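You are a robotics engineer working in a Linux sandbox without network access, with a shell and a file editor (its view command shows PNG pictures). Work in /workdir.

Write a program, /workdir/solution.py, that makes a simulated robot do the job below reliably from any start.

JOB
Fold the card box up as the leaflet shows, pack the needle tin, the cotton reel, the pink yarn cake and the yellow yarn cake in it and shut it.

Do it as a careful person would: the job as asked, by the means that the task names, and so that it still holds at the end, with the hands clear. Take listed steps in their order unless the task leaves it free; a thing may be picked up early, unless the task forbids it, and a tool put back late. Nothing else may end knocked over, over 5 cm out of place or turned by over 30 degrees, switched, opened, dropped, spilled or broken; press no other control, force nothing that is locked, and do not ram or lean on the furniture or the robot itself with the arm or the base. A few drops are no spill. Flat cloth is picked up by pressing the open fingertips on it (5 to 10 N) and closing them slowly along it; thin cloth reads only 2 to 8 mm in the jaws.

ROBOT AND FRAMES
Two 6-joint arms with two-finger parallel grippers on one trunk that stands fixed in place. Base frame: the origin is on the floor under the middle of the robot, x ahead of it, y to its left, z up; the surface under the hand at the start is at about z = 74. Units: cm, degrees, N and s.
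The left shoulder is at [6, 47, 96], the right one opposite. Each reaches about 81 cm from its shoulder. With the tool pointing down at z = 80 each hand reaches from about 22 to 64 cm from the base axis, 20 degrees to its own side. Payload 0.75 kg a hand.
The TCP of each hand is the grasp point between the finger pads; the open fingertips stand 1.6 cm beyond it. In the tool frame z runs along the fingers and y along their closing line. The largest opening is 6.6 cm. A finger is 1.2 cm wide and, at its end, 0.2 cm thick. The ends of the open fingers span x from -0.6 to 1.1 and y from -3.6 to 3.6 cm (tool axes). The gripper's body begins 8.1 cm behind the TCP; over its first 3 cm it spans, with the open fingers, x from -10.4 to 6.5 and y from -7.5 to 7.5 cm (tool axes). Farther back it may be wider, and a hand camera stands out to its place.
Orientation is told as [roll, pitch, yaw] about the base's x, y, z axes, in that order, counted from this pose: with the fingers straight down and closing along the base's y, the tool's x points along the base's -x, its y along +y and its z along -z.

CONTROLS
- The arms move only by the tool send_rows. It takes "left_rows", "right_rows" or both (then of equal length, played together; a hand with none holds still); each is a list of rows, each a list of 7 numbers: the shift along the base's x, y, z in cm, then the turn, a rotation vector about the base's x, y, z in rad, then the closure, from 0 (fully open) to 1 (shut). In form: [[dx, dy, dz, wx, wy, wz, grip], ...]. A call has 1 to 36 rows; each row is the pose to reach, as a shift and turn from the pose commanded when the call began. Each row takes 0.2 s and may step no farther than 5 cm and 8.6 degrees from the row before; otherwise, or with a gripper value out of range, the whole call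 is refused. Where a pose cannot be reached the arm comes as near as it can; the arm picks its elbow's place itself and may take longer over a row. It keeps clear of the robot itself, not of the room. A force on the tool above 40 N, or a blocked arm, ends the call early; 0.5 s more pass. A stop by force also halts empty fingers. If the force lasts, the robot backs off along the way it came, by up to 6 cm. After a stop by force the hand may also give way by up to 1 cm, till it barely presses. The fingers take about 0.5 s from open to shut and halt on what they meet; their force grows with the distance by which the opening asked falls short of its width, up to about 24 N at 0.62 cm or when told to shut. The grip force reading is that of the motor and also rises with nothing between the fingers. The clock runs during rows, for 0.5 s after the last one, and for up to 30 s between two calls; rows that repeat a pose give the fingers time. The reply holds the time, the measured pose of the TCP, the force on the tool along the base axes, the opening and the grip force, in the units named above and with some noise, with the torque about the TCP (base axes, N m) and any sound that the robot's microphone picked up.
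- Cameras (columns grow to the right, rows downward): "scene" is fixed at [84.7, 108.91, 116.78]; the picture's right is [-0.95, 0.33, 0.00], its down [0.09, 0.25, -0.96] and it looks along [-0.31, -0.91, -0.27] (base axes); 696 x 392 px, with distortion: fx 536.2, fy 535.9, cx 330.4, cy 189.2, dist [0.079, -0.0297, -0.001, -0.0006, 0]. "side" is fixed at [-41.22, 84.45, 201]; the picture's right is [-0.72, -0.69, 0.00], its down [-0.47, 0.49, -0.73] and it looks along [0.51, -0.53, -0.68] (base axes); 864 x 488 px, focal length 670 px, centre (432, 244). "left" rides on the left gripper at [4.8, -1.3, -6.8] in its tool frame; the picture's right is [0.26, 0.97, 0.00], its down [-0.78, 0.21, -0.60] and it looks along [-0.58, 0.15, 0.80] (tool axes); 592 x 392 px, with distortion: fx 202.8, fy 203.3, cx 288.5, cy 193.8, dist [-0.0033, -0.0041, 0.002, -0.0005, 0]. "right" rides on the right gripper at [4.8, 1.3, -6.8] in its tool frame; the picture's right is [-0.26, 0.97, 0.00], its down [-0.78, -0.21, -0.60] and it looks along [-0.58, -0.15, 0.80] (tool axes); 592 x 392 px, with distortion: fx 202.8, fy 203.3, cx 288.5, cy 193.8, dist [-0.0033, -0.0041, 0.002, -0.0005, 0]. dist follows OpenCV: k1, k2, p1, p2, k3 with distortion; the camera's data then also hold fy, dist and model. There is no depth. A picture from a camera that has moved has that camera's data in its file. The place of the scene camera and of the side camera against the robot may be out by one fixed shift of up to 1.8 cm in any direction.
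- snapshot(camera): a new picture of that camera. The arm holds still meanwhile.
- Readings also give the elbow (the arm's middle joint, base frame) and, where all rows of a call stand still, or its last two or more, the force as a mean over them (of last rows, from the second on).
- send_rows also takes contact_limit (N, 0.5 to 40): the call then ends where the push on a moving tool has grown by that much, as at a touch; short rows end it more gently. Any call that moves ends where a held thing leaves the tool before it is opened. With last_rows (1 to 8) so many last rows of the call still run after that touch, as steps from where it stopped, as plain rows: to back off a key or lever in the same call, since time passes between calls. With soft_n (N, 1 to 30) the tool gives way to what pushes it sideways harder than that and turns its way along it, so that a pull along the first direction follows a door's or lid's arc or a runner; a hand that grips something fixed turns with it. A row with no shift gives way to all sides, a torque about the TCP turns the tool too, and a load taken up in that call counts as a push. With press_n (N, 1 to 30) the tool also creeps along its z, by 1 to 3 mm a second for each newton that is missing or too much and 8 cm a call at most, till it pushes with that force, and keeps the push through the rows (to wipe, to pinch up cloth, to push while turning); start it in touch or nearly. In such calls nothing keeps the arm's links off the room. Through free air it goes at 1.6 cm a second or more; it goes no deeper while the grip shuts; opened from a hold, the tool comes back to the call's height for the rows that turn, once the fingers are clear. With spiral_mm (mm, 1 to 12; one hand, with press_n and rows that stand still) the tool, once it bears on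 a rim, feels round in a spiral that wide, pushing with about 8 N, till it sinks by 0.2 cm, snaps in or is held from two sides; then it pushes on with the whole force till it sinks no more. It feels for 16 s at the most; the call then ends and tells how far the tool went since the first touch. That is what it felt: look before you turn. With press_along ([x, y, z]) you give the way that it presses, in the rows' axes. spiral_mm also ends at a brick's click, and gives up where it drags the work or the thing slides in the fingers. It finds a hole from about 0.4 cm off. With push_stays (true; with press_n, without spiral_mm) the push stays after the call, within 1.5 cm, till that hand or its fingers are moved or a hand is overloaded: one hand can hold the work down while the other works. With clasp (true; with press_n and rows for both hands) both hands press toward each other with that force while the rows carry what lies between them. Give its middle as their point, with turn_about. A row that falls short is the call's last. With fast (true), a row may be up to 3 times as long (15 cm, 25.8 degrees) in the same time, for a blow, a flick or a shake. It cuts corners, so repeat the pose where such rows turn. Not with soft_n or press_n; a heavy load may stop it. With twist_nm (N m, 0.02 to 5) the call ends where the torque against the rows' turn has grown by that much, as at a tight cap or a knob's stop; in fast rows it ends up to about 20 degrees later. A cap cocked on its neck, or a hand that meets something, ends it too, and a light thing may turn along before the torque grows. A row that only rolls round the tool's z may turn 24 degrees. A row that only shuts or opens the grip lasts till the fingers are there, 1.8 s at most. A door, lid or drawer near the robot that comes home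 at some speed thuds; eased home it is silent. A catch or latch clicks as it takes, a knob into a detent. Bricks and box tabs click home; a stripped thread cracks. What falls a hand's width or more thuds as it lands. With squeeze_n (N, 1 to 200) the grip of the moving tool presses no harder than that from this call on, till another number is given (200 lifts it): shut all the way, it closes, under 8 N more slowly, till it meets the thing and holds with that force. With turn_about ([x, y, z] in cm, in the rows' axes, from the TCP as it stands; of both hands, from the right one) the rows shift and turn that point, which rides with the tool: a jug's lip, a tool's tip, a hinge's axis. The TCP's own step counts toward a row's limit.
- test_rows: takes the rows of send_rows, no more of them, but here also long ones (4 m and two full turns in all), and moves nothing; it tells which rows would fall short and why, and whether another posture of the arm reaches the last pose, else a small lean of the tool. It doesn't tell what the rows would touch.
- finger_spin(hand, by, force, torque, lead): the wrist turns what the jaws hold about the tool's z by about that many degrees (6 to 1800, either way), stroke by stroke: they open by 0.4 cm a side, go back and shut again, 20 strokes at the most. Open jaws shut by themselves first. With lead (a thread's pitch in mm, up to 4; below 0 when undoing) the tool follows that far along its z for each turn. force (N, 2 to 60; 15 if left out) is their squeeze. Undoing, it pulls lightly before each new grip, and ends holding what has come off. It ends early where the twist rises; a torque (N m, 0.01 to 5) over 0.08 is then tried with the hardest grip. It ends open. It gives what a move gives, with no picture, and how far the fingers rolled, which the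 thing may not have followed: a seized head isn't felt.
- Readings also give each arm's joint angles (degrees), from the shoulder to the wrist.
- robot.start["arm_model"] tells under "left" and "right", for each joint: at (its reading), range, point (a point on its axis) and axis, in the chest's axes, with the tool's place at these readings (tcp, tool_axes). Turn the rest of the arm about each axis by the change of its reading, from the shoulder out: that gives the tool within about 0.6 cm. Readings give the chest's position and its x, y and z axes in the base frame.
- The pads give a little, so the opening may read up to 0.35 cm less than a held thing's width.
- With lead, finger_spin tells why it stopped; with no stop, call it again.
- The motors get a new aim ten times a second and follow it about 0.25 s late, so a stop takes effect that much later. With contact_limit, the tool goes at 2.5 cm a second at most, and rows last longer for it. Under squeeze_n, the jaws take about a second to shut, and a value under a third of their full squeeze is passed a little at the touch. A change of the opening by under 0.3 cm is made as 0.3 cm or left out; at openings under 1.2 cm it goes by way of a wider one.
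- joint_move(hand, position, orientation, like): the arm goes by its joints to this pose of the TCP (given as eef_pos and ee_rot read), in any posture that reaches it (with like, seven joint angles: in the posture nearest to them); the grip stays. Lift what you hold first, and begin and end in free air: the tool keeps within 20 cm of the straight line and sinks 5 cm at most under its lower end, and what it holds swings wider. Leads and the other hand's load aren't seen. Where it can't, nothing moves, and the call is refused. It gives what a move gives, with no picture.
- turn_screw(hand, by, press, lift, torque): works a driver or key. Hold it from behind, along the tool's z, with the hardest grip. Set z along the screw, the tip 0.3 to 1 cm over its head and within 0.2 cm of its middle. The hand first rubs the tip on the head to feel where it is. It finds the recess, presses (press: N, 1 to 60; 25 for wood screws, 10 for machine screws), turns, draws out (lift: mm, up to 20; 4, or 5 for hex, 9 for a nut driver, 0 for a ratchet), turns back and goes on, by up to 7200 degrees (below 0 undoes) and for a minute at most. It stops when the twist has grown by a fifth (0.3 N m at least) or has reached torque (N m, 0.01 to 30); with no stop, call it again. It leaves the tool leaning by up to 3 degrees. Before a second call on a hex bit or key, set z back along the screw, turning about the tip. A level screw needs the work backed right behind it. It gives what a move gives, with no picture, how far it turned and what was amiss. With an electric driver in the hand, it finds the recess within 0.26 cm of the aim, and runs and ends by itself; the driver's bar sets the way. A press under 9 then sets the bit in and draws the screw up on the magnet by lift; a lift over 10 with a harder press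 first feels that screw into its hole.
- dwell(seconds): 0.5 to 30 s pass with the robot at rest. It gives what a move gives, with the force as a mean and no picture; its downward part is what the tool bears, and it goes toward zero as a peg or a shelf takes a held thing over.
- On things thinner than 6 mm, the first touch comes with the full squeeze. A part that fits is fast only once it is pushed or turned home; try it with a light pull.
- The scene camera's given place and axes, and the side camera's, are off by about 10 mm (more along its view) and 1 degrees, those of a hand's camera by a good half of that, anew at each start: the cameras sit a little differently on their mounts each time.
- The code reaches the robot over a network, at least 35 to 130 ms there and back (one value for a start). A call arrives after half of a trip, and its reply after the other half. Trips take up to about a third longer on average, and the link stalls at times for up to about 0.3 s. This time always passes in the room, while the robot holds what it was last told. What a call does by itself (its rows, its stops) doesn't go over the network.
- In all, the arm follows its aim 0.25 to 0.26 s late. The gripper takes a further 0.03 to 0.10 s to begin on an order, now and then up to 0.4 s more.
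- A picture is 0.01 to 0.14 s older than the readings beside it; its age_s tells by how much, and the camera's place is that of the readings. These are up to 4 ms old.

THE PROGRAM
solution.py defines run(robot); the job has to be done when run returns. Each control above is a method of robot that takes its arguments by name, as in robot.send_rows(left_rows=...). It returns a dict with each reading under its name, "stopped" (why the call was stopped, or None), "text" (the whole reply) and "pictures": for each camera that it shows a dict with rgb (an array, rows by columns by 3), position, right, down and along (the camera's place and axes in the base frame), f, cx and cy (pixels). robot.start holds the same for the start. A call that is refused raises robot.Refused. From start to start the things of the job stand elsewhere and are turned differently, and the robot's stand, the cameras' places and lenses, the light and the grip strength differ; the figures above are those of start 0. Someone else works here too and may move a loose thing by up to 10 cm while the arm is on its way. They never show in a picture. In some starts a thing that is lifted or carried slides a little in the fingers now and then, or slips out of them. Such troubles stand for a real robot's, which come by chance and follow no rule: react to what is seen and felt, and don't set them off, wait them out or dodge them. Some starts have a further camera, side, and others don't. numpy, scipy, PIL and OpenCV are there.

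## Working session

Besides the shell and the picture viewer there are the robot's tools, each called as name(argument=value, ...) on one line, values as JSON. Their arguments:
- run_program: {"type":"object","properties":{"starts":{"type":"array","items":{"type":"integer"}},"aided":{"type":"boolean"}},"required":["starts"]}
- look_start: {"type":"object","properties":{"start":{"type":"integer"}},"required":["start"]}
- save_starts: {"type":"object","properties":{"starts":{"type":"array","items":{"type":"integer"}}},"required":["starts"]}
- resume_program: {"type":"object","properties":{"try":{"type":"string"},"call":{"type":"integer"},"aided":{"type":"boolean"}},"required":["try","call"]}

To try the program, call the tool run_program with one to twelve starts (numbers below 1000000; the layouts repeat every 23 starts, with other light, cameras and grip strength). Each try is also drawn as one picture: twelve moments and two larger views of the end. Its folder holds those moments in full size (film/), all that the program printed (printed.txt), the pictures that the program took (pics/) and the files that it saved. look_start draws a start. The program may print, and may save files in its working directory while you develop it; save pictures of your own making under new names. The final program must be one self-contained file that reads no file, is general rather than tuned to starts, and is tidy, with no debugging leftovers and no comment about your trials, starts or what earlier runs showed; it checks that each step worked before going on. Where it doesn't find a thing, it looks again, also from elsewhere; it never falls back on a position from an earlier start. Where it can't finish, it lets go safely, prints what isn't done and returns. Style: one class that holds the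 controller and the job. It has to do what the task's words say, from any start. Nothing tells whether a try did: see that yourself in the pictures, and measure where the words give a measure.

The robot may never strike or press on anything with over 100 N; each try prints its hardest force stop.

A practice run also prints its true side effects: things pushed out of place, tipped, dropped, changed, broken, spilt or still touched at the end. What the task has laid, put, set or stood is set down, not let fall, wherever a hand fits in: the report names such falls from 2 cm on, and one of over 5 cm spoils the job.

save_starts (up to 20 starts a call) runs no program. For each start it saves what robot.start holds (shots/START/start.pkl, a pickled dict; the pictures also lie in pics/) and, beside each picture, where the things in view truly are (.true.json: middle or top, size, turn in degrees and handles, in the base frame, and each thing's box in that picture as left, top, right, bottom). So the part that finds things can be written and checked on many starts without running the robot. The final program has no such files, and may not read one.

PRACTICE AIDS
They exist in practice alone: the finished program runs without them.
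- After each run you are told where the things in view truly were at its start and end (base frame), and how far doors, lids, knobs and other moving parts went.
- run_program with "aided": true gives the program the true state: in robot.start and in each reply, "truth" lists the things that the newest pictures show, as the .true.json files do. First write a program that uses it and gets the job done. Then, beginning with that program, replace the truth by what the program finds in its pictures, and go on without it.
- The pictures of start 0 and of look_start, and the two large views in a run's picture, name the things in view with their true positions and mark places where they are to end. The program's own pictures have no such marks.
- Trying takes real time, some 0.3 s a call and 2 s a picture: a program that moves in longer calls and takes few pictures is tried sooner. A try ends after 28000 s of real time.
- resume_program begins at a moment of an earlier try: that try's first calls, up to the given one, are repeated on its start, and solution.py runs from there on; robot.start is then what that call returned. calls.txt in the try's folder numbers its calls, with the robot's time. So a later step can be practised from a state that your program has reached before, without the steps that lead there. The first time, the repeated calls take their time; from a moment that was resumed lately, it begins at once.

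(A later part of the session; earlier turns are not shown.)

View /workdir/v/m.png

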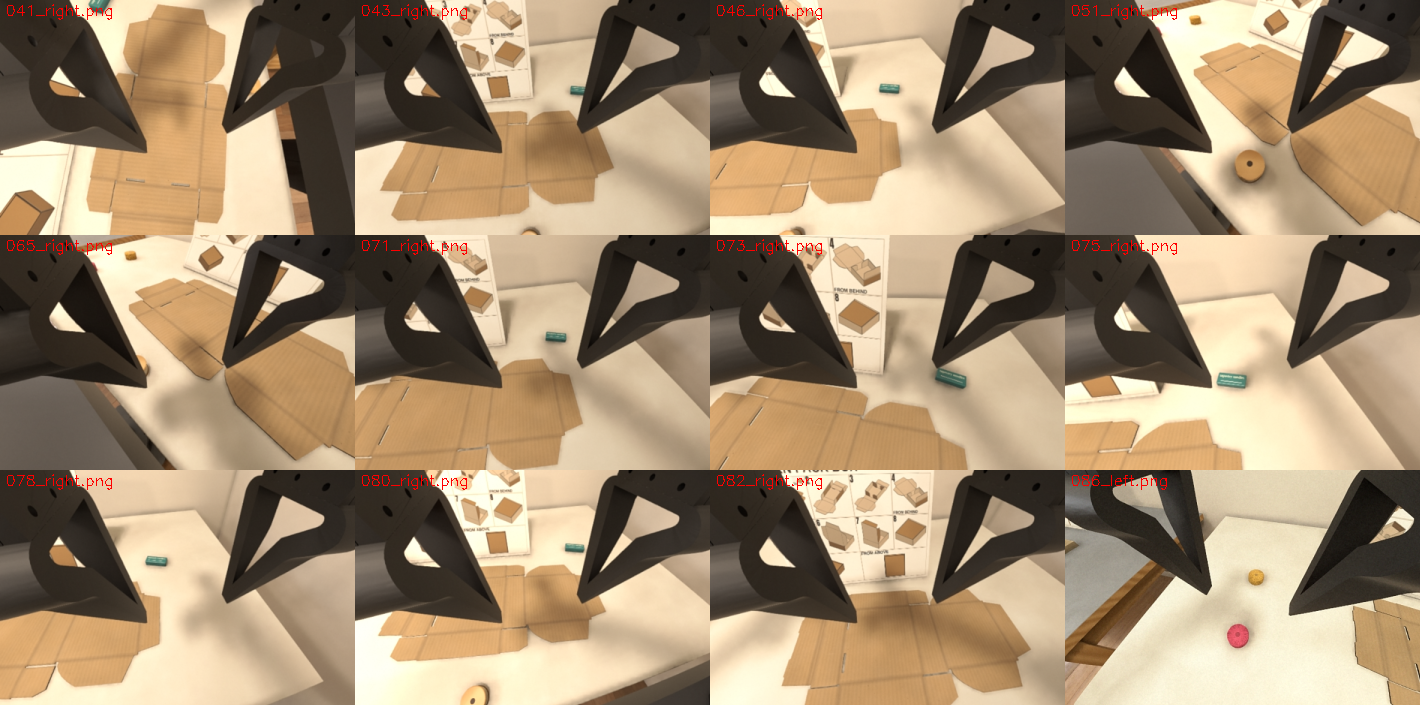

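```bash
cd /workdir; md5sum solution.py solution_111.py main.py; wc -l prog/*.py; cat prog/a_head.py
```

```text
464b978b9f133aa33f79fc0741a1b72e  solution.py
464b978b9f133aa33f79fc0741a1b72e  solution_111.py
464b978b9f133aa33f79fc0741a1b72e  main.py
  163 prog/a_head.py
  236 prog/b_motion.py
  372 prog/c_vision.py
  755 prog/d_job.py
 1526 total
"""Fold a card box along its creases, pack four things into it and shut it.

Units are cm, degrees and N.  Moves are given for the fingertips in the box frame: its origin lies
on the table under the middle of the box's floor, y runs toward the lid and x away from the robot.
The hand on the lid's side is the back hand, the other one the front hand.  Where the lid lies to
the right, the frame is a mirror image and the hands swap their parts.
"""
import re
from collections import namedtuple
from functools import partial
from types import SimpleNamespace

import cv2
import numpy as np
from scipy.ndimage import map_coordinates
from scipy.spatial.transform import Rotation

# The arms.
HANDS = {'left': 1, 'right': -1}
SHOULDER = {'left': np.array([6.0, 47.0, 96.0]), 'right': np.array([6.0, -47.0, 96.0])}
ELBOW_OFFSET, LINK, WRIST_TO_TCP = 5.95, 30.0, 19.98
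WRIST_REACH = 58.3
JOINT_LOW = np.array([-174, -103, 3, -174, -104, -172.5])
JOINT_HIGH = np.array([174, 69, 177, 174, 125, 172.5])
JOINT_STIFFNESS = np.array([50, 330, 300, 12, 42, 12.0])  # N m / rad
JOINT_FRICTION = np.array([0.25, 0.23, 0.24, 0.1, 0.11, 0.22])  # lag that it causes, unloaded
GEAR_FRICTION = np.array([0.3, 0.42, 0.35, 0.2, 0.2, 0.2])  # further lag, as a part of the load's
OFFSET_SPREAD = np.array([1.2, 0.7, 0.8, 2.0, 1.5, 2.5])  # how wrong a joint's reading may be
MOUNT_SPREAD = np.array([0.4, 0.4, 0.4, 0.8, 0.8, 0.8])  # the same for a hand camera's mount
TOOL_DOWN = np.diag([-1.0, 1.0, -1.0])
FINGERTIP = np.array([0.36, 0.0, 1.63])
OPEN = 6.6

# The work place, in the base frame with y counted toward the lid.
TABLE_HEIGHT = 74.0
NEAR_X, FAR_X = 37.7, 39.7
FOLDING_Y, LID_Y, PACKING_Y = -2.3, -12.0, 0.0
WORK_AREA = np.array([[20.0, -30.0], [55.5, 36.0]])
# Places to look from, for the left hand: fingertip, then the arguments of lean().
SURVEY = [((47, 40, 20), (0, 0, 180)), ((38, 24, 18), (0, 0, 90)), ((42, 8, 14), (0, 0, 135)),
          ((33, 2, 20), (0, 0, 200)), ((38, -2, 14), (90, 35, 180)), ((40, 10, 16), (90, 25, 260)),
          ((34, 26, 22), (0, 0, 180)), ((30, 42, 20), (0, 0, 180))]
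SEARCH = [((36, 34, 22), (0, 0, 180)), ((50, 32, 20), (0, 0, 165)), ((50, 48, 20), (0, 0, 180)),
          ((30, 48, 20), (0, 0, 180)), ((28, 24, 20), (0, 0, 180)), ((40, 12, 22), (0, 0, 180))]

# The things, in the order of packing.  Colours are log(red / green) and log(green / blue) against
# the table's; a slot is a place in the box, with y counted to the robot's left.
Thing = namedtuple('Thing', 'length width height grips redness yellowness slot')
THINGS = {'needle tin': Thing(7.0, 3.0, 1.8, [3.0, 1.8], (-2, -0.15), (-0.3, 0.2), (-2.5, -3.5)),
          'cotton reel': Thing(4.0, 4.0, 2.3, [3.7], (0.05, 0.3), (0.17, 0.47), (4.3, -3.0)),
          'pink yarn cake': Thing(4.8, 4.8, 2.4, [4.7], (0.42, 2), (-0.6, 0.1), (-3.0, 2.7)),
          'yellow yarn cake': Thing(4.8, 4.8, 2.4, [4.7], (0.05, 0.4), (0.42, 2), (3.6, 2.7))}

# A fingertip place, a tool orientation, an opening and a force to exert; None keeps what is set.
Way = namedtuple('Way', 'tip tool opening push', defaults=(None,) * 4)
NO_PUSH = np.zeros(3)
INSIDE, OUTSIDE = 1, -1
COMPASS = np.array([(np.cos(a), np.sin(a), 0) for a in np.radians(np.arange(0, 360, 15))])


def vec(*values):
    return np.array(values, float)


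def unit(v):
    return v / np.maximum(np.linalg.norm(v, axis=-1, keepdims=True), 1e-9)


def sind(angle):
    return np.sin(np.radians(angle))


def cosd(angle):
    return np.cos(np.radians(angle))


def heading(v):
    return np.degrees(np.arctan2(v[1], v[0]))


def wrapped(angle):
    return (angle + 180) % 360 - 180


def rot(x=0.0, y=0.0, z=0.0):
    """The rotation matrix of a rotation vector."""
    return cv2.Rodrigues(np.radians(vec(x, y, z)))[0]


def turn_between(first, second):
    return Rotation.from_matrix(second @ first.T).as_rotvec(degrees=True)


def lean(toward, tilt, camera):
    """The tool pointing down, its body tilted toward one heading, its camera toward another."""
    return rot(-tilt * sind(toward), tilt * cosd(toward)) @ rot(z=camera - 180) @ TOOL_DOWN


def robust_step(misfit, x, spread, scale, weight=1.0):
    """One step toward the x that keeps misfit(x) small, outliers aside, and x within its spread."""
    error = misfit(x)
    slope = np.column_stack([(misfit(x + e) - error) * 1e3 for e in np.eye(len(x)) * 1e-3])
    step = np.zeros(len(x))
    for _ in range(8):
        weighted = slope.T * (weight / (scale ** 2 + (error + slope @ step) ** 2))
        covariance = np.linalg.inv(weighted @ slope + np.diag(spread ** -2.0))
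        step = -covariance @ (weighted @ error + x / spread ** 2)
    return x + step, np.sqrt(np.diag(covariance))


def panel(parent, crease, outward, corners):
    """A panel of the flat blank, with points along its rim and the rim's direction at each."""
    corners = np.array(corners, float)
    if cv2.contourArea(corners.astype(np.float32), oriented=True) < 0:
        corners = corners[::-1]
    rim, along = [], []
    for start, end in zip(corners, np.roll(corners, -1, axis=0)):
        count = int(np.linalg.norm(end - start) / 0.6) + 1
        rim += [[*(start + (end - start) * (i + 0.5) / count), 0] for i in range(count)]
        along += [[*unit(end - start), 0]] * count
    return SimpleNamespace(parent=parent, crease=vec(*crease, 0), rim=np.array(rim),
                           along=np.array(along), axis=np.cross(vec(*outward, 0), vec(0, 0, 1)))


def blank():
    """The panels of the blank, parents first.  Paired ones carry the sign of their x."""
    def across(parent, crease, *half):
        outward = (0, np.sign(half[-1][1] - crease))
        return panel(parent, (0, crease), outward, [*half, *[(-x, y) for x, y in half[::-1]]])

    panels = {
        'floor': across(None, -8.66, (8.15, -8.66), (8.15, 8.66)),
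        'front wall': across('floor', -8.66, (8.15, -8.66), (8.15, -13.98)),
        'wall top': across('front wall', -13.98, (7.75, -13.98), (7.75, -14.64)),
        'inner wall': across('wall top', -14.64, (7.75, -14.64), (7.75, -19.78), (5.9, -19.78),
                             (5.9, -20.09), (2.9, -20.09), (2.9, -19.78)),
        'back wall': across('floor', 8.66, (8.15, 8.66), (8.15, 13.94)),
        'lid': across('back wall', 13.94, (7.85, 13.94), (7.85, 30.25)),
        'flap': across('lid', 30.25, (7.27, 30.25), (6.07, 34.83))}
    for s in (1, -1):
        panels['side', s] = panel('floor', (s * 8.15, 0), (s, 0), vec(s, 1) * [
            (8.15, -8.31), (13.47, -8.31), (13.47, 8.31), (8.15, 8.31)])
        for end, k in (('front ear', -1), ('back ear', 1)):
            panels[end, s] = panel(('side', s), (0, k * 8.31), (0, k), vec(s, k) * [
                (8.5, 8.31), (13.28, 8.31), (13.28, 12.34), (12.28, 14.35), (8.5, 14.35)])
        panels['wing', s] = panel('lid', (s * 7.7, 0), (s, 0), vec(s, 1) * [
            (7.7, 14.3), (9.28, 15.1), (10.89, 17.0), (12.22, 19.52), (12.22, 27.91), (7.7, 29.7)])
    return panels


PANELS = blank()
HALF_CARD = 0.14
TRAY_GRIP = vec(0, -8.33, 2.5)
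TRAY_FOLDS = {'front wall': 89.5, 'wall top': 85.0, 'inner wall': 95.0,
              **{(name, s): 89.5 for name in ('side', 'front ear', 'back ear') for s in (1, -1)}}
# For a side that stands under an angle: how far to bend it and for how many seconds.
SIDE_BENDS = [(60, 130, 1), (82, 150, 9), (90, 154, 9)]
# The lid as it lies open, as it springs back from an attempt to shut it, ajar and shut.
LID_STATES = [{'back wall': wall, 'lid': lid, 'flap': flap}
              for wall, lid, flap in ((25, 0, 70), (54, 48, 60), (85, 62, 40), (89, 89, 90))]
LID_PANELS = ('lid', 'flap', ('wing', 1), ('wing', -1))
```

```bash
cd /workdir; sed -n 1,420p prog/d_job.py
```

```text
    # Getting ready.

    def until(self, done, act, tries=4):
        """Act and check till a step has worked; after a mishap, back off and begin with a look."""
        for attempt in range(tries + 1):
            try:
                if done():
                    return
                if attempt < tries:
                    act(attempt)
            except (RuntimeError, self.robot.Refused):
                self.back_off()
        raise RuntimeError('it did not work in several tries')

    def post(self, hand, place, leaning):
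        """A way in the box frame from one in the base frame that is given for the left hand."""
        k = HANDS[hand]
        tool = lean(k * leaning[0], leaning[1], k * leaning[2])
        return Way(self.in_box_frame((place[0], k * place[1])) + vec(0, 0, place[2]),
                   self.axes.T @ tool * vec(1, self.mirror, 1), OPEN)

    def survey(self):
        """Look round with both hands, find the blank and calibrate the arms on it."""
        views = [self.read_picture(hand, self.robot.start['pictures'][hand]) for hand in HANDS]
        for hand in HANDS:
            self.travel(hand, self.post(hand, *SURVEY[-1]))
        for posts in (SURVEY, SEARCH, SURVEY):
            for hand in HANDS:
                for post in posts:
                    self.travel(hand, self.post(hand, *post), hold=2)
                    views.append(self.snapshot(hand))
                self.travel(hand, self.post(hand, *SURVEY[-1]))
            if self.find_blank(views):
                self.surveyed = views
                return
            views = []
        raise RuntimeError('the blank is not to be seen')

    def fit_blank(self, views, reach):
        fits = [self.fit_box(view, self.angles, PANELS, (), reach, floating=True) for view in views]
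        return [fit for fit in fits if fit.share > 0.8 and len(fit.points) > 25]

    def find_blank(self, views):
        fingers = {}
        for hand in HANDS:
            matches = [self.fit_fingers(view) for view in views if view.hand == hand][-3:]
            self.mounts[hand], fingers[hand] = max(
                matches, key=lambda match: (np.abs(match[1](match[0])) < 1).sum())
        for view in views:
            self.place_camera(view, self.offsets[view.hand], self.mounts[view.hand])
        guesses = []
        for mirror in (1, -1):
            self.origin, self.axes = vec(42, 0, TABLE_HEIGHT), np.diag(vec(1, mirror, 1))
            self.search_box(views, range(-90, 91, 3), 35)
            guesses.append((sum(fit.share ** 4 for fit in self.fit_blank(views, 30)),
                            mirror, self.origin, self.axes))
        _, self.mirror, self.origin, self.axes = max(guesses)
        self.front, self.back = ('right', 'left')[::self.mirror]
        for reach in (30, 12, 5):
            fits = self.fit_blank(views, reach)
            error = self.calibrate(fits, fingers)
            for view in views:
                self.place_camera(view, self.offsets[view.hand], self.mounts[view.hand])
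        self.find_table_edge(views)
        counts = [sum(fit.view.hand == hand for fit in fits) for hand in HANDS]
        return error < 1 and min(counts) >= 3

    def find_table_edge(self, views):
        """Find the line from which on all pictures agree in showing the table's top."""
        xs, ys = np.arange(15, 38, 0.5), np.arange(-50, 51)
        seen, table = np.zeros(len(xs)), np.zeros(len(xs))
        for view in views:
            blank = cv2.dilate(self.box_mask(view, self.angles, self.origin, self.axes),
                               np.ones((9, 9)))
            lit = (view.light > -0.9) * (1 - blank)
            seen += self.rectified(view, lit, xs, ys).sum(1)
            table += self.rectified(view, lit * (view.kinds == OUTSIDE), xs, ys).sum(1)
        self.table_edge = xs[np.argmax(table > 0.88 * seen)]

    def find_things(self):
        for name in THINGS:
            sightings = [sighting for view in self.surveyed
                         for sighting in self.find_thing(view, name)]
            if sightings:
                self.places[name] = min(sightings, key=lambda sighting: sighting[1])[0]
            else:
                self.search_thing(name)

    def search_thing(self, name):
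        """Look for a thing from place after place, first on the side where it was last seen."""
        last = self.places.get(name, np.zeros(3))[1]
        for hand in sorted(HANDS, key=lambda hand: -HANDS[hand] * last):
            for other in HANDS:
                self.stand_by(other)
            for post in SEARCH:
                self.travel(hand, self.post(hand, *post), hold=2)
                sightings = self.find_thing(self.snapshot(hand), name)
                if sightings:
                    self.places[name] = sightings[0][0]
                    self.stand_by(hand)
                    return
        raise RuntimeError(f'the {name} is not to be seen')

    def in_the_way(self, name, place):
        """Whether a thing there is in the work area or in the blank's way to it."""
        radius = THINGS[name].length / 2
        spot = place[:2] * vec(1, self.mirror)
        if np.linalg.norm(spot - np.clip(spot, *WORK_AREA)) < radius:
            return True
        shift, turn = self.way_to(FOLDING_Y, near=True)
        rim = np.vstack([flat.rim for flat in PANELS.values()])
        swept = np.vstack([rim @ rot(z=part * turn).T + part * shift
                           for part in np.linspace(0.2, 1, 9)])
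        return np.linalg.norm(swept - self.in_box_frame(place), axis=1).min() < radius + 2.5

    def parking_place(self, name):
        """The nearest bare spot of table that is out of the way."""
        here = self.places[name]
        others = [place[:2] for other, place in self.places.items() if other != name]
        spots = [vec(x, np.sign(here[1]) * y) for x in range(30, 55, 2) for y in range(34, 53, 2)]
        for spot in sorted(spots, key=lambda spot: np.linalg.norm(spot - here[:2])):
            if (spot[0] > self.table_edge + 6 and not self.in_the_way(name, spot * vec(1, 0.95))
                    and all(np.linalg.norm(spot - other) > 11 for other in others)):
                return spot
        raise RuntimeError(f'there is no room to put the {name} aside')

    def clear_work_area(self):
        def blocking():
            return [name for name, place in self.places.items() if self.in_the_way(name, place)]

        def put_aside(_):
            name = blocking()[0]
            hand = self.sight_thing(name)
            if name in blocking():
                spot = self.parking_place(name)
                self.pick_up(hand, name)
                self.carry(hand, name, self.in_box_frame(spot), 4.5)
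        self.until(lambda: not blocking(), put_aside, 10)
        for hand in HANDS:
            self.stand_by(hand)

    # Moving the box.

    def way_to(self, y, near):
        """The shift and the turn, in the box frame, that put the box square at its work place:
        near the robot to reach its far panels, else with room and table round its near ones."""
        x = NEAR_X if near else max(FAR_X, self.table_edge + 11)
        return self.in_box_frame((x, self.mirror * y)), heading(self.axes[0])

    def bring_box(self, y, look, near=False):
        for _ in range(8):
            shift, turn = self.way_to(y, near)
            if (np.abs(self.axes @ shift)[:2] < (0.9, 1.8)).all() and abs(turn) < 4:
                return
            slide = self.pull_tray if self.angles['inner wall'] > 45 else self.drag_blank
            slide(shift, turn)
            self.origin, self.axes = self.origin + self.axes @ shift, self.axes @ rot(z=turn)
            for hand in HANDS:
                self.stand_by(hand)
            look()
        raise RuntimeError('the box does not slide into place')

    def drag_blank(self, shift, turn):
        """Slide the blank under the fingertips of both hands, which outrun it a little.

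        It turns much more readily while it slides, so a short way gets a detour.
        """
        detour = vec(0, -np.clip(abs(turn) - np.linalg.norm(shift), 0, 4), 0)
        ways = {}
        for hand, y in ((self.back, 18), (self.front, -4)):
            self.press(hand, 0, y, lean(0, 0, 180), 0, 8)
            path = [1.15 * part * shift + (1 - abs(2 * part - 1)) * detour
                    + rot(z=1.3 * part * turn) @ vec(0, y, 0.45) for part in np.linspace(0, 1, 7)]
            ways[hand] = [Way(tip, push=1.3 * unit(tip - before) + vec(0, 0, -8))
                          for before, tip in zip(path, path[1:])]
            ways[hand] += [Way(push=vec(0, 0, -8)), Way(push=NO_PUSH)]
        self.move(ways, step=1)
        self.move({hand: [Way(self.aim(hand).tip + vec(0, 0, 8))] for hand in HANDS})

    def grip_tray(self):
        self.travel(self.front, Way(TRAY_GRIP + vec(0, 0, 5), lean(0, 0, 180), 3.3))
        self.go(self.front, Way(TRAY_GRIP), Way(opening=0), hold=3)
        if not 0.5 < self.gap(self.front) < 1.3:
            raise RuntimeError('the front wall is not between the fingers')

    def pull_tray(self, shift, turn):
        self.stand_by(self.back, 38)
        self.grip_tray()
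        self.go(self.front, Way(shift + rot(z=turn) @ TRAY_GRIP, lean(0, 0, 180 + turn)), step=1.2,
                hold=2)
        self.go(self.front, Way(opening=2.6), hold=2)

    # Folding.

    def fold_flank(self, name, hand, y, crease, width, roll, opening, most, seconds):
        """Fold a side or a wing while the other hand holds the card down.

        The outer fingertip lifts the panel's edge by friction, then bends the panel far past
        upright, since the crease springs back by two fifths.
        """
        s = name[1]
        home, holder = (1, self.front) if hand == self.back else (-1, self.back)

        def at(out, up, push=(0, 0), roll=roll, tilt=0, gap=opening, aside=0):
            outer = vec(s * (crease + out), y + home * aside, up + 0.48 * sind(tilt))
            return Way(outer - vec(s * cosd(roll), 0, -sind(roll)) * gap / 2,
                       rot(y=s * roll) @ lean(90 * home, tilt, 90 * home), gap,
                       vec(-s * push[0], 0, push[1]))

        def bending(angle, force=1):
            force *= 2.5 + max(angle - 120, 0) / 30
            out, up = rot(z=angle)[:2, :2] @ vec(width - 1.25, -HALF_CARD) + vec(0, HALF_CARD)
            return at(out, up, force * vec(sind(angle), cosd(angle)), 0, 30, 2.5, 1.5)

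        def go(ways, brace=0, **pace):
            held = [Way(push=vec(s * brace, 0, -20))] * len(ways)
            self.move({hand: ways, holder: held}, **pace)

        def lift(rest, force, angles):
            edge, below = width * cosd(rest), max(width * sind(rest) - 0.15, 0)
            go([at(edge + 0.7, 0.9), at(edge + 0.6, 0.3), at(edge + 0.55, 0, (0, -2))], step=1.5,
               hold=2)
            go([at(edge - 0.22, 0, (3, -2)), at(edge - 0.22, 0.15, (force, 0))], 0.6 * force,
               step=0.3, hold=3)
            go([at(width * cosd(a) - 0.22, width * sind(a) - below, (force, 0)) for a in angles],
               0.6 * force, step=0.33, hold=2)

        rest = max(self.angles[name], 0)
        out = width + 0.7 if rest < 40 else width * cosd(rest - 20) + 1
        self.travel(hand, at(out, 9, gap=opening if rest < 40 else OPEN))
        if not self.push[holder].any():
            self.press(holder, -s * 4.3, y + 1.5, lean(90, 38, 90), 0, 20)
        if rest < 7:
            lift(0, 6.5, (10, 32))
            go([at(width + 0.9, 3)], step=1.5)
            rest = 12
        if rest < 40:
            lift(rest, 4.5, np.linspace(rest, 52, 4)[1:])
            if rest < 22 and s * (self.aim(hand).tip - self.tip(hand))[0] > 1.7:
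                go([at(width + 1.5, 5)], step=1.5)
                return
        else:
            go([at(out, 2.5, gap=OPEN)])
        go([at(width * (0.9 * cosd(a) + 0.1 * (cosd(a) - sind(a) + part)) + HALF_CARD * sind(a),
               width * part, (force, 0), 0, tilt, gap)
            for a, part, force, tilt, gap in ((55, 0.62, 4, 13, 0.75 * opening),
                                              (72, 0.66, 3, 30, 2.5))], step=0.6)
        go([bending(a) for a in np.linspace(90, most, 5)], step=0.6, hold=2)
        told = most
        for _ in range(5):
            tip = self.tip(hand)
            reached = heading((s * tip[0] - crease + 1.25, tip[2] - 0.38)) + 1
            if reached > most - 2.5:
                break
            told = min(told + most - reached, most + 30)
            go([bending(told)], step=0.3, hold=2)
        self.wait(seconds)
        go([bending(a, 0) for a in np.linspace(most - 10, 100, 3)]
           + [at(1.6, up, (0, 0), 0, 30, 2.5) for up in (width - 1, 8)], step=1.2)
        self.angles[name] = min(0.59 * reached, 96.5)

    def fold_side(self, s):
        """Bend a side till it stays upright: if it leans out, its ears jam under the wall's top."""
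        name = 'side', s
        panels = [part for part in PANELS if part[0] not in ('front ear', 'back ear')]
        look = partial(self.look, self.front, 4 * s, -13, [name], panels)

        def done():
            self.stand_by(self.back)
            look()
            return self.angles[name] > 87.5

        def act(_):
            self.bring_box(FOLDING_Y, look, near=s > 0)
            most, seconds = next(bend for below, *bend in SIDE_BENDS if self.angles[name] < below)
            self.fold_flank(name, self.front, -6.5 if s > 0 else -2, 8.15, 5.32, 3.5, OPEN, most,
                            seconds)
        self.until(done, act, 8)

    def fold_ear(self, name):
        """Take an ear between the fingers and swing it in, far past square."""
        s = name[1]
        k, hand, holder = (1, self.back, self.front) if name[0] == 'back ear' else (
            -1, self.front, self.back)
        look = partial(self.look, hand, 3 * s, 13 * k, [name],
                       [part for part in PANELS if part == name or part[0] != name[0]],
                       [{name: angle} for angle in range(-50, 111, 5)])

        def at(angle, height=3.2, opening=0.0):
            wall = 8.15 + (height - HALF_CARD) * cosd(self.angles['side', s])
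            return Way(vec(s * (wall - 4.5 * sind(angle)), k * (8.31 + 4.5 * cosd(angle)), height),
                       lean(0, 0, k * s * (90 + max(angle, -8))), opening)

        def done():
            look()
            return self.angles[name] > 80

        def act(attempt):
            if not self.push[holder].any():
                self.bring_box(FOLDING_Y, look)
                self.press(holder, 0, -11.5 * k, lean(-90 * k, 38, -90 * k), OPEN, 20)
            rest, most = self.angles[name], 156 + 3 * attempt
            start = max(rest, -8)
            self.travel(hand, at(rest, 7.5, 5.5))
            self.go(hand, at(rest, 3.2, 5.5), at(start, 3.2, 1.5), at(start), step=1.5, hold=2)
            if not 0.08 < self.gap(hand) < 0.5:
                raise RuntimeError('the ear is not between the fingers')
            self.go(hand, *map(at, np.linspace(start, most, 26)), hold=20)
            self.go(hand, *map(at, np.linspace(most, 90, 11)), at(90, 3.2, 2.4), at(90, 3.2, 2.4),
                    at(90, 7.5, 2.4), step=1.5)
            self.angles[name] = 90.0
        self.until(done, act)

    def fold_ears(self):
        """The ears start out splayed, the more so the farther their side was bent."""
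        ends = {'front ear': self.back, 'back ear': self.front}
        for end in ends:
            for s in (-1, 1):
                self.angles[end, s] = -3.3 * max(self.angles['side', s] - 83, 0)
        for end, idle in ends.items():
            self.stand_by(idle)
            for s in (-1, 1):
                self.fold_ear((end, s))

    def at_front(self, out, up, roll=3.5, opening=OPEN, push=(0, 0), finger=1):
        """The front hand's outer (1) or inner (-1) fingertip, from the front wall's crease."""
        middle = vec(0, -8.66 - out, up) + finger * vec(0, cosd(roll), sind(roll)) * opening / 2
        return Way(middle, rot(x=roll) @ lean(0, 0, 180), opening, vec(0, *push))

    def work_front(self, ways, brace=0, down=25, **pace):
        held = [Way(push=vec(0, -brace, -down))] * len(ways)
        self.move({self.front: ways, self.back: held}, **pace)

    def hold_floor(self, look):
        if not self.push[self.back].any():
            self.bring_box(FOLDING_Y, look)
            self.press(self.back, 0, 7, lean(90, 38, 90), 0, 25)

    def raise_front_wall(self):
        """Lift the front strip's edge by friction, roll the fingertip under it and raise it."""
        at, go = self.at_front, self.work_front
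        look = partial(self.look, self.front, 0, -15, ['front wall'])

        def done():
            look()
            return self.angles['front wall'] > 33

        def act(attempt):
            self.hold_floor(look)
            force = 3.5 + 0.7 * attempt
            self.travel(self.front, at(11.7, 8))
            go([at(11.7, 1), at(11.7, 0.3), at(11.7, 0.3)], step=2)
            go([at(11.7, 0, push=(0, -4))], step=1, hold=1)
            go([at(10.9, 0, push=(force, -4)), at(10.8, 1.2, 12, push=(force, 0))], 3, step=0.33)
            go([at(10.2, 2.8, 35, push=(2.5, 0.5))], 3, step=0.4)
            go([at(9.7 * cosd(a) + HALF_CARD * sind(a), HALF_CARD + 9.7 * sind(a), roll,
                   push=1.5 * vec(sind(a), cosd(a)))
                for a, roll in ((25, 50), (45, 45), (65, 35), (90, 30))], step=0.7, hold=3)
            go([at(5, 8.3, 30), at(9, 6, 30), at(15.5, 5, 30)])
            self.angles['front wall'] = 42.0
        self.stand_by(self.back)
        self.until(done, act)

    def lock_front_wall(self):
        """Roll the inner wall over the ears and press its tabs into the floor's slots."""
        at, go = self.at_front, partial(self.work_front, down=17)

        def on_inner_wall(angle):
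            top = min(0.85 * angle, 90)
            return (vec(0, 5.46) + 0.66 * vec(-sind(top), cosd(top))
                    + rot(z=angle)[:2, :2] @ vec(HALF_CARD, 3.4))

        def astride(angle, outer, force, shift=(0, 0)):
            span = on_inner_wall(angle) - vec(0.1, outer)
            return at(*(on_inner_wall(angle) + shift), heading((-span[0], span[1])),
                      np.hypot(*span), (0, -force), -1)

        def bend_inner_wall():
            low = min(self.angles['front wall'] - 7, 60)
            self.travel(self.front, at(15.5, 3, 30))
            go([at(9.5 * cosd(low) + 0.4, 9.5 * sind(low), 30, 4.8, finger=-1)]
               + [at(9.3 * cosd(a) + 0.4, 9.3 * sind(a), 30, 4.8, 1.5 * vec(sind(a), cosd(a)), -1)
                  for a in np.linspace(low, 90, 4)[1:]], step=0.9)
            go([at(*(on_inner_wall(a) + vec(0.2, 0)), 30, 4.8, 2 * vec(cosd(a), -sind(a)), -1)
                for a in (20, 40, 60, 75)], step=0.6)

        def done():
            self.look(self.front, 0, -9, ['front wall'])
            return self.angles['front wall'] > 78 and 'click' in self.sounds

        def act(attempt):
            self.hold_floor(lambda: self.look(self.front, 0, -9))
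            if self.angles['inner wall']:
                self.travel(self.front, astride(90, 3.2, 0, (8, 0.6)))
                go([astride(90, 3.2, 0, (0, 0.6))], step=0.8)
            else:
                bend_inner_wall()
            self.angles.update(TRAY_FOLDS)
            for stage in ((90, 3.2, 3), (105, 2.8, 5), (120, 2.5, 5), (135, 2.2, 4), (150, 2.0, 3),
                          (165, 1.8, 2)):
                go([astride(*stage)], step=0.4)
            go([at(-2.7, 0.9, 0, 2.9, (0, -2), -1)], step=0.4)
            pinch = at(-0.33, 0.9, 0, 0, (0, -2))
            go([at(-1.5, 0.9, 0, 1.7, (0, -2), -1), pinch], step=0.3, hold=4)
            go([pinch], hold=8, squeeze_n=5 + attempt)
            go([at(-0.33, 0.4, 0, 0, (0, -14 - 2 * attempt))], step=0.2, hold=3)
            go([at(-0.33, 0.5, 0, 1.1, (0, -2), 0)], hold=4, squeeze_n=200)
            go([at(-0.33, 0.9, 0, 3, finger=0), at(-0.33, 7, 0, 3, finger=0)])
            if 'click' in self.sounds:
                go([Way(vec(0, -7.85, 8), lean(0, 0, 270), OPEN), Way(vec(0, -7.85, 5.9))], hold=2)
                go([Way(vec(0, -7.85, 5.7), push=vec(0, 0, -20))], hold=4)
                go([Way(vec(0, -7.85, 9), push=NO_PUSH)])
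        self.sounds = ''
        self.until(done, act)
        self.angles.update(TRAY_FOLDS)
        self.stand_by(self.back)

    @staticmethod
    def on_lid(wall, lid, along, off):
        """A point along the lid from its crease and off its middle plane, toward the inside."""
```

```bash
cd /workdir; sed -n 420,760p prog/d_job.py
```

```text
        """A point along the lid from its crease and off its middle plane, toward the inside."""
        crease = vec(0, 8.66, HALF_CARD) + rot(x=wall) @ vec(0, 5.28, 0)
        return crease + rot(x=wall + lid) @ vec(0, along, off)

    def look_at_tray(self):
        return self.look(self.front, 0, -8, ['back wall'])

    def fold_back_wall(self):
        """Tip the tray back so that the lid stays off the table, then raise the lid from below."""
        crease = vec(0, 8.66, 0)

        def tipped(angle):
            return Way(crease + rot(x=-angle) @ (TRAY_GRIP - crease),
                       rot(x=-angle) @ lean(0, 0, 180))

        def raised(*steps):
            return [Way(self.on_lid(angle, 0, along, -0.3)) for angle, along in steps]

        def done():
            self.stand_by(self.front)
            self.look(self.back, 0, 24, ['back wall'])
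            return self.angles['back wall'] > 17

        def act(attempt):
            self.stand_by(self.back)
            self.look_at_tray()
            self.bring_box(LID_Y, self.look_at_tray, near=True)
            self.travel(self.back, Way(vec(0, 38, 16), lean(90, 50, 90), 0))
            self.grip_tray()
            most = 46 + 3 * attempt
            self.go(self.front, *map(tipped, np.linspace(0, most, 5)), step=1.5, hold=15)
            self.go(self.front, *map(tipped, np.linspace(most, 0, 5)), Way(push=vec(0, 0, -3)),
                    step=1.5, hold=3)
            self.go(self.back, Way(vec(0, 37, 0.9)), Way(vec(0, 29, 0.9)), step=1.5)
            self.go(self.back, *raised((10, 15), (20, 15), (35, 14.8), (50, 14.5), (65, 14),
                                       (80, 13.5), (88, 13.5)), step=1.2, hold=10)
            self.go(self.back, *raised((80, 13.8), (65, 13.8), (50, 13.8), (35, 13.8)),
                    Way(vec(0, 34, 8)), Way(vec(0, 38, 18)), step=1.5)
            self.go(self.front, Way(opening=2.6, push=NO_PUSH), hold=2)
            self.angles['back wall'] = 25.0
        self.until(done, act)

    def fold_on_lid(self, name, s, along, least, fold):
        """Fold a wing or the flap while the front hand holds the lid flat on the table."""
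        def arc(*angles):
            return [Way(self.on_lid(angle, 0, along, 0.3) - vec(4 * s, 0, 0)) for angle in angles]

        def look_at_lid():
            self.stand_by(self.front)
            self.look(self.back, 0, 24, ['back wall'])

        def done():
            nonlocal rest
            if not self.push[self.front].any():
                look_at_lid()
                self.bring_box(LID_Y, look_at_lid, near=s > 0)
                self.stand_by(self.back, 38)
                rest = self.angles['back wall']
                self.travel(self.front, arc(50)[0]._replace(tool=lean(270, 38, 270), opening=0))
                self.go(self.front, *arc(35, 25, 15, 5, 0), Way(push=vec(0, 0, -20)), step=1.5)
                self.angles['back wall'] = 0.0
            self.look(self.back, 4 * s, 30, [name], LID_PANELS)
            return self.angles[name] > least

        rest = self.angles['back wall']
        self.until(done, fold, 7)
        self.stand_by(self.back, 38)
        self.go(self.front, Way(push=NO_PUSH), *arc(5, 15, 25, 35, 50), step=1.5)
        self.angles['back wall'] = rest

    def fold_wing(self, s):
        name = 'wing', s

        def fold(attempt):
            more = 4 * attempt if self.angles[name] > 70 else 0
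            self.fold_flank(name, self.back, 24.5, 7.7, 4.52, 10, 4.5, 158 + more, 7)
        self.fold_on_lid(name, s, 9.56, 88, fold)

    def fold_flap(self):
        """Fold the flap not quite square, so that it will bear on the front wall from inside."""
        width = 4.58

        def at(out, up, roll=3.5, opening=OPEN, push=(0, 0)):
            middle = vec(0, 30.25 + out, up) + vec(0, -cosd(roll), sind(roll)) * opening / 2
            return Way(middle, rot(x=-roll) @ lean(0, 0, 180), opening, vec(0, -push[0], push[1]))

        def bending(angle, roll=30, opening=5, force=3.5):
            out, up = rot(z=angle)[:2, :2] @ vec(width - 1.3, -HALF_CARD) + vec(0, HALF_CARD)
            return at(out, up, roll, opening, force * vec(sind(angle), cosd(angle)))

        def go(ways, brace=0, **pace):
            held = [Way(push=vec(0, brace, -25))] * len(ways)
            self.move({self.back: ways, self.front: held}, **pace)

        def fold(attempt):
            force = 4 + 0.8 * attempt
            outside = [at(width + 0.6, 1), at(width + 0.6, 0.3), at(width + 0.6, 0, push=(0, -4))]
            touch = at(width - 0.22, 0, push=(force, -4))
            self.travel(self.back, at(width + 0.6, 9))
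            go(outside, step=1.5, hold=1)
            go([touch] + [at(width * cosd(a) - 0.22, width * sind(a), push=(force, 0))
                          for a in (10, 20, 30)], 3, step=0.33, hold=3)
            go([at(width + 1.2, 3)] + outside, step=1.5, hold=1)
            go([touch, at(width - 0.3, 0.6, 12, push=(force, 0)),
                at(width - 0.7, 1.2, 35, push=(3.5, 1))], 3, step=0.25)
            go([at(width - 1.7, 1.9, 45, push=(3, 1.5))], 3, step=0.25)
            go([bending(60, 40, OPEN), bending(90, 30, OPEN), bending(118)], step=0.5, hold=2)
            self.wait(3)
            go([bending(90, force=0), bending(60, force=0), at(4, width - 1.5, 30, 5),
                at(7, 7, 30, 5)], step=1.2)
            self.angles['flap'] = 73.0
        self.fold_on_lid('flap', 0, 3.6, 52, fold)

    # Packing.

    def grasp(self, hand, name):
        """The way at which the hand can take a thing with least risk of touching anything else."""
        thing, place = THINGS[name], self.places[name]
        target = vec(*place[:2], self.origin[2] + 0.9)
        inward = heading(SHOULDER[hand] - target)
        cameras = (place[2], place[2] + 180) if thing.length > thing.width else (
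            inward + np.arange(0, 360, 15))
        body = np.array([(x, y, z) for x, half, z in ((-11.8, 3, -11), (6, 3, -8.5), (0, 7.6, -8.5))
                         for y in (half, -half)])
        others = [other[:2] for key, other in self.places.items() if key != name]
        choices = []
        for camera in cameras:
            for tilt in (0, 10, 20, 30, 40, 48, -10, -20):
                tool = lean(inward, tilt, camera)
                wrist = target - tool @ (FINGERTIP + vec(0, 0, WRIST_TO_TCP)) - SHOULDER[hand]
                roll = abs(wrapped(camera - inward))
                if np.linalg.norm(wrist) > WRIST_REACH - 0.5 or roll > 160:
                    continue
                points = target + body @ tool.T
                leaflet = np.minimum(points[:, 0] - 55, 32 - np.abs(points[:, 1])).max()
                fingers = [target[:2] + s * 4.2 * tool[:2, 1] for s in (1, -1)]
                room = min([np.linalg.norm(f - other) for f in fingers for other in others] + [6])
                overhang = (leaflet, np.abs(points[:, 1]).max() - 60, 20 - points[:, 0].min())
                cost = (abs(tilt) / 10 + 20 * abs(tool[2, 1]) + roll / 90 - 2 * room
                        + np.maximum(overhang, 0).sum())
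                choices.append((cost, Way(self.in_box_frame(place) + vec(0, 0, 0.9),
                                          self.axes.T @ tool * vec(1, self.mirror, 1), OPEN)))
        for _, way in sorted(choices, key=lambda choice: choice[0])[:25]:
            if self.within_reach(hand, way):
                return way
        raise RuntimeError(f'the {name} is out of reach')

    def within_reach(self, hand, way):
        rows = []
        final = self.joints_for(hand, way.tip, way.tool)
        above = self.joints_for(hand, way.tip + vec(0, 0, 10), way.tool)
        for joints in ((self.goal[hand] + above) / 2, above, final):
            load = self.deflection(hand, joints, NO_PUSH)
            rows.append(self.as_row(hand, *self.arm(hand, joints + load / 2)[:2], 0.0))
        return 'fall short' not in self.robot.test_rows(**{hand + '_rows': rows})['text']

    def sight_thing(self, name):
        """Bring the nearer hand over a thing, ready to take it, and make sure of its place: from
        there or, if it doesn't show from there, by a search."""
        confirmed = False
        for _ in range(6):
            expected = self.places[name]
            hand, other = ('left', 'right') if expected[1] > 0 else ('right', 'left')
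            if abs((self.origin + self.axes @ self.aim(other).tip)[1] - expected[1]) < 35:
                self.stand_by(other)
            way = self.grasp(hand, name)
            self.travel(hand, way._replace(tip=way.tip - 9 * way.tool[:, 2]), hold=2)
            sightings = self.find_thing(self.snapshot(hand), name)
            if sightings:
                self.places[name] = sightings[0][0]
            elif confirmed:
                return hand
            else:
                self.search_thing(name)
            confirmed = np.linalg.norm((self.places[name] - expected)[:2]) < 1.5
            if confirmed and sightings:
                return hand
        raise RuntimeError(f'the {name} does not stay in view')

    def holds(self, hand, name):
        return any(abs(self.gap(hand) - grip) < 0.55 for grip in THINGS[name].grips)

    def pick_up(self, hand, name):
        way = self.grasp(hand, name)
        ahead = way.tool[:, 2]
        self.go(hand, *[way._replace(tip=way.tip - back * ahead) for back in (9, 3)], hold=1)
        self.go(hand, way._replace(tip=2 * way.tip - self.tip(hand) - 3 * ahead), step=1.5)
        self.go(hand, Way(opening=0), hold=6, squeeze_n=8)
        if not self.holds(hand, name):
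            raise RuntimeError(f'the {name} is not between the fingers')

    def carry(self, hand, name, goal, height, tool=None):
        """Carry the held thing at a height, set it down and let go of it."""
        start, goal = self.aim(hand).tip, goal + vec(0, 0, 0.9)
        self.carrying = True
        try:
            self.go(hand, Way(vec(*start[:2], height)), Way(vec(*goal[:2], height), tool))
            self.go(hand, Way(goal + vec(0, 0, 2)), Way(goal), step=1.5, hold=2)
        finally:
            self.carrying = False
            self.places[name][:2] = (self.origin + self.axes @ self.tip(hand))[:2]
        if not self.holds(hand, name):
            raise RuntimeError(f'the {name} has slipped')
        self.go(hand, Way(opening=min(self.gap(hand) + 1.4, OPEN)), hold=3, squeeze_n=200)
        self.go(hand, Way(goal + vec(0, 0, 8)))

    def pack(self, name):
        """A thing is in if it was held till it stood on the box's floor, or if it's seen there."""
        def done():
            self.stand_by(self.back)
            view = self.look_at_tray()
            away = np.abs(self.in_box_frame(self.places[name])).max()
            return (set_down and away < 6) or (away < 22 and self.shows_in_box(view, name))

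        def act(_):
            nonlocal set_down
            set_down = False
            if len(self.places) == len(THINGS):
                self.bring_box(PACKING_Y, self.look_at_tray)
            hand = self.sight_thing(name)
            x, y = THINGS[name].slot
            self.stand_by(self.front if hand == self.back else self.back)
            self.pick_up(hand, name)
            self.carry(hand, name, vec(x, self.mirror * y + 0.15, 2 * HALF_CARD),
                       self.clear_height() + 1 if hand == self.back else 9, lean(0, 0, 180))
            set_down = True

        set_down = False
        self.until(done, act, 6)
        del self.places[name]

    # Shutting.

    def shut_lid(self):
        """Raise the back wall, fold the lid over it and tuck the flap in behind the front wall."""
        def behind(tip, tilt, opening):
            return Way(tip + vec(0, cosd(tilt), -sind(tilt)) * opening / 2, lean(90, tilt, 180),
                       opening)

        def astride(lid, height=4.6, y=8.75):
            wall = vec(0, y, height)
            top = min((self.on_lid(90, lid, along, -HALF_CARD) for along in np.arange(3, 8, 0.02)),
                      key=lambda point: abs(np.linalg.norm(point - wall) - 6.5))
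            return Way((wall + top) / 2, lean(90, heading((y - top[1], top[2] - height)), 180), 6.5)

        def on_flap(lid, flap, along):
            crease = self.on_lid(90, lid, 16.31, 0)
            return Way(crease + rot(x=90 + lid + flap) @ vec(0, along, -0.45))

        def look():
            self.stand_by(self.back)
            return self.look(self.front, 0, -12, ['back wall', 'lid'], guesses=LID_STATES)

        def done():
            covered = not self.shows_in_box(look(), 'needle tin')
            return covered and self.angles['back wall'] + self.angles['lid'] > 171

        def check_lid_is_down():
            if self.tip(self.back)[2] > self.aim(self.back).tip[2] + 0.65:
                raise RuntimeError('the lid does not come down')

        def tuck():
            front, back = self.front, self.back
            self.bring_box(PACKING_Y, look)
            self.travel(back, behind(vec(0, 33, 4), 50, 0) if self.angles['lid'] < 25
                        else astride(48, 4.4, 10.4)._replace(tip=vec(0, 22, 7)))
            self.travel(front, Way(vec(0, -12, 6), lean(270, 55, 270), 4))
            self.go(front, Way(vec(0, -8.95, 3.5)), step=1.5)
            if self.angles['lid'] < 25:
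                walls = np.linspace(self.angles['back wall'] - 10, 90, 7)
                self.go(back, *[behind(self.on_lid(wall, 0, 13.5, -0.3), 50, 0) for wall in walls],
                        step=1.2)
                self.go(back, *[behind(self.on_lid(90, lid, along, -0.2), tilt, opening)
                                for lid, along, tilt, opening
                                in ((15, 12, 50, 0), (28, 9, 48, 3), (38, 5.8, 42, 6.5))], step=0.8)
            self.angles.update(LID_STATES[1])
            self.go(back, astride(48, 4.4, 10.4), astride(58, 4.3, 10), astride(64, 4.3, 9),
                    astride(69), step=0.8, hold=2)
            check_lid_is_down()
            self.go(front, Way(vec(0, -13, 4.5)), Way(vec(0, -13, 11.5)), on_flap(69, 30, 3),
                    step=1.2)
            self.go(front, *[on_flap(69, flap, 3) for flap in (55, 75, 95, 114)], step=0.5, hold=2)
            self.move({front: [on_flap(76, 111, 2.6), on_flap(80, 106, 1.8)],
                       back: [astride(76, 4.4), astride(80, 4.4)]}, step=0.25, hold=2)
            check_lid_is_down()
            self.go(front, Way(vec(0, -10, 7)), Way(vec(0, -14, 10)), step=1)

        def act(_):
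            leaving = astride(91.5, 4.2).tip + vec(0, 2, 3)
            if self.angles['back wall'] + self.angles['lid'] < 155:
                tuck()
            else:
                self.travel(self.back, astride(84, 4.3)._replace(tip=leaving))
                self.travel(self.front, Way(vec(0, -14, 10), lean(270, 55, 270), 4))
            self.go(self.back, astride(84, 4.3), astride(90, 4.3), astride(91.5, 4.2), step=0.25)
            self.angles.update(LID_STATES[-1])
            self.go(self.front, Way(vec(0, -6, 9), lean(270, 30, 270)))
            self.go(self.front, Way(vec(0, -6, 5.5)), Way(push=vec(0, 0, -6)), step=0.5)
            self.wait(15)
            self.go(self.back, Way(leaving - vec(0, 1.3, 2.7)), Way(leaving), step=0.5)
            self.go(self.front, Way(vec(0, -6, 8), push=NO_PUSH), step=0.5)
        self.until(done, act, 6)
        self.stand_by(self.front)

    # The job.

    def steps(self):
        return [('find the blank', self.survey),
                ('find the things', self.find_things),
                ('clear the work area', self.clear_work_area),
                ('fold up the far side', partial(self.fold_side, 1)),
                ('fold up the near side', partial(self.fold_side, -1)),
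                ('fold in the ears', self.fold_ears),
                ('raise the front wall', self.raise_front_wall),
                ('lock the front wall', self.lock_front_wall),
                ('fold the back wall', self.fold_back_wall),
                ('fold the far wing', partial(self.fold_wing, 1)),
                ('fold the near wing', partial(self.fold_wing, -1)),
                ('fold the flap', self.fold_flap),
                *[(f'pack the {name}', partial(self.pack, name)) for name in THINGS],
                ('shut the lid', self.shut_lid)]

    def run(self):
        steps = self.steps()
        for index, (_, step) in enumerate(steps):
            try:
                step()
            except (RuntimeError, self.robot.Refused) as trouble:
                self.back_off()
                print(f'Not done, as {trouble}:', ', '.join(name for name, _ in steps[index:]))
                return
        print('The box is folded, packed and shut.')


def run(robot):
    BoxPacker(robot).run()
```

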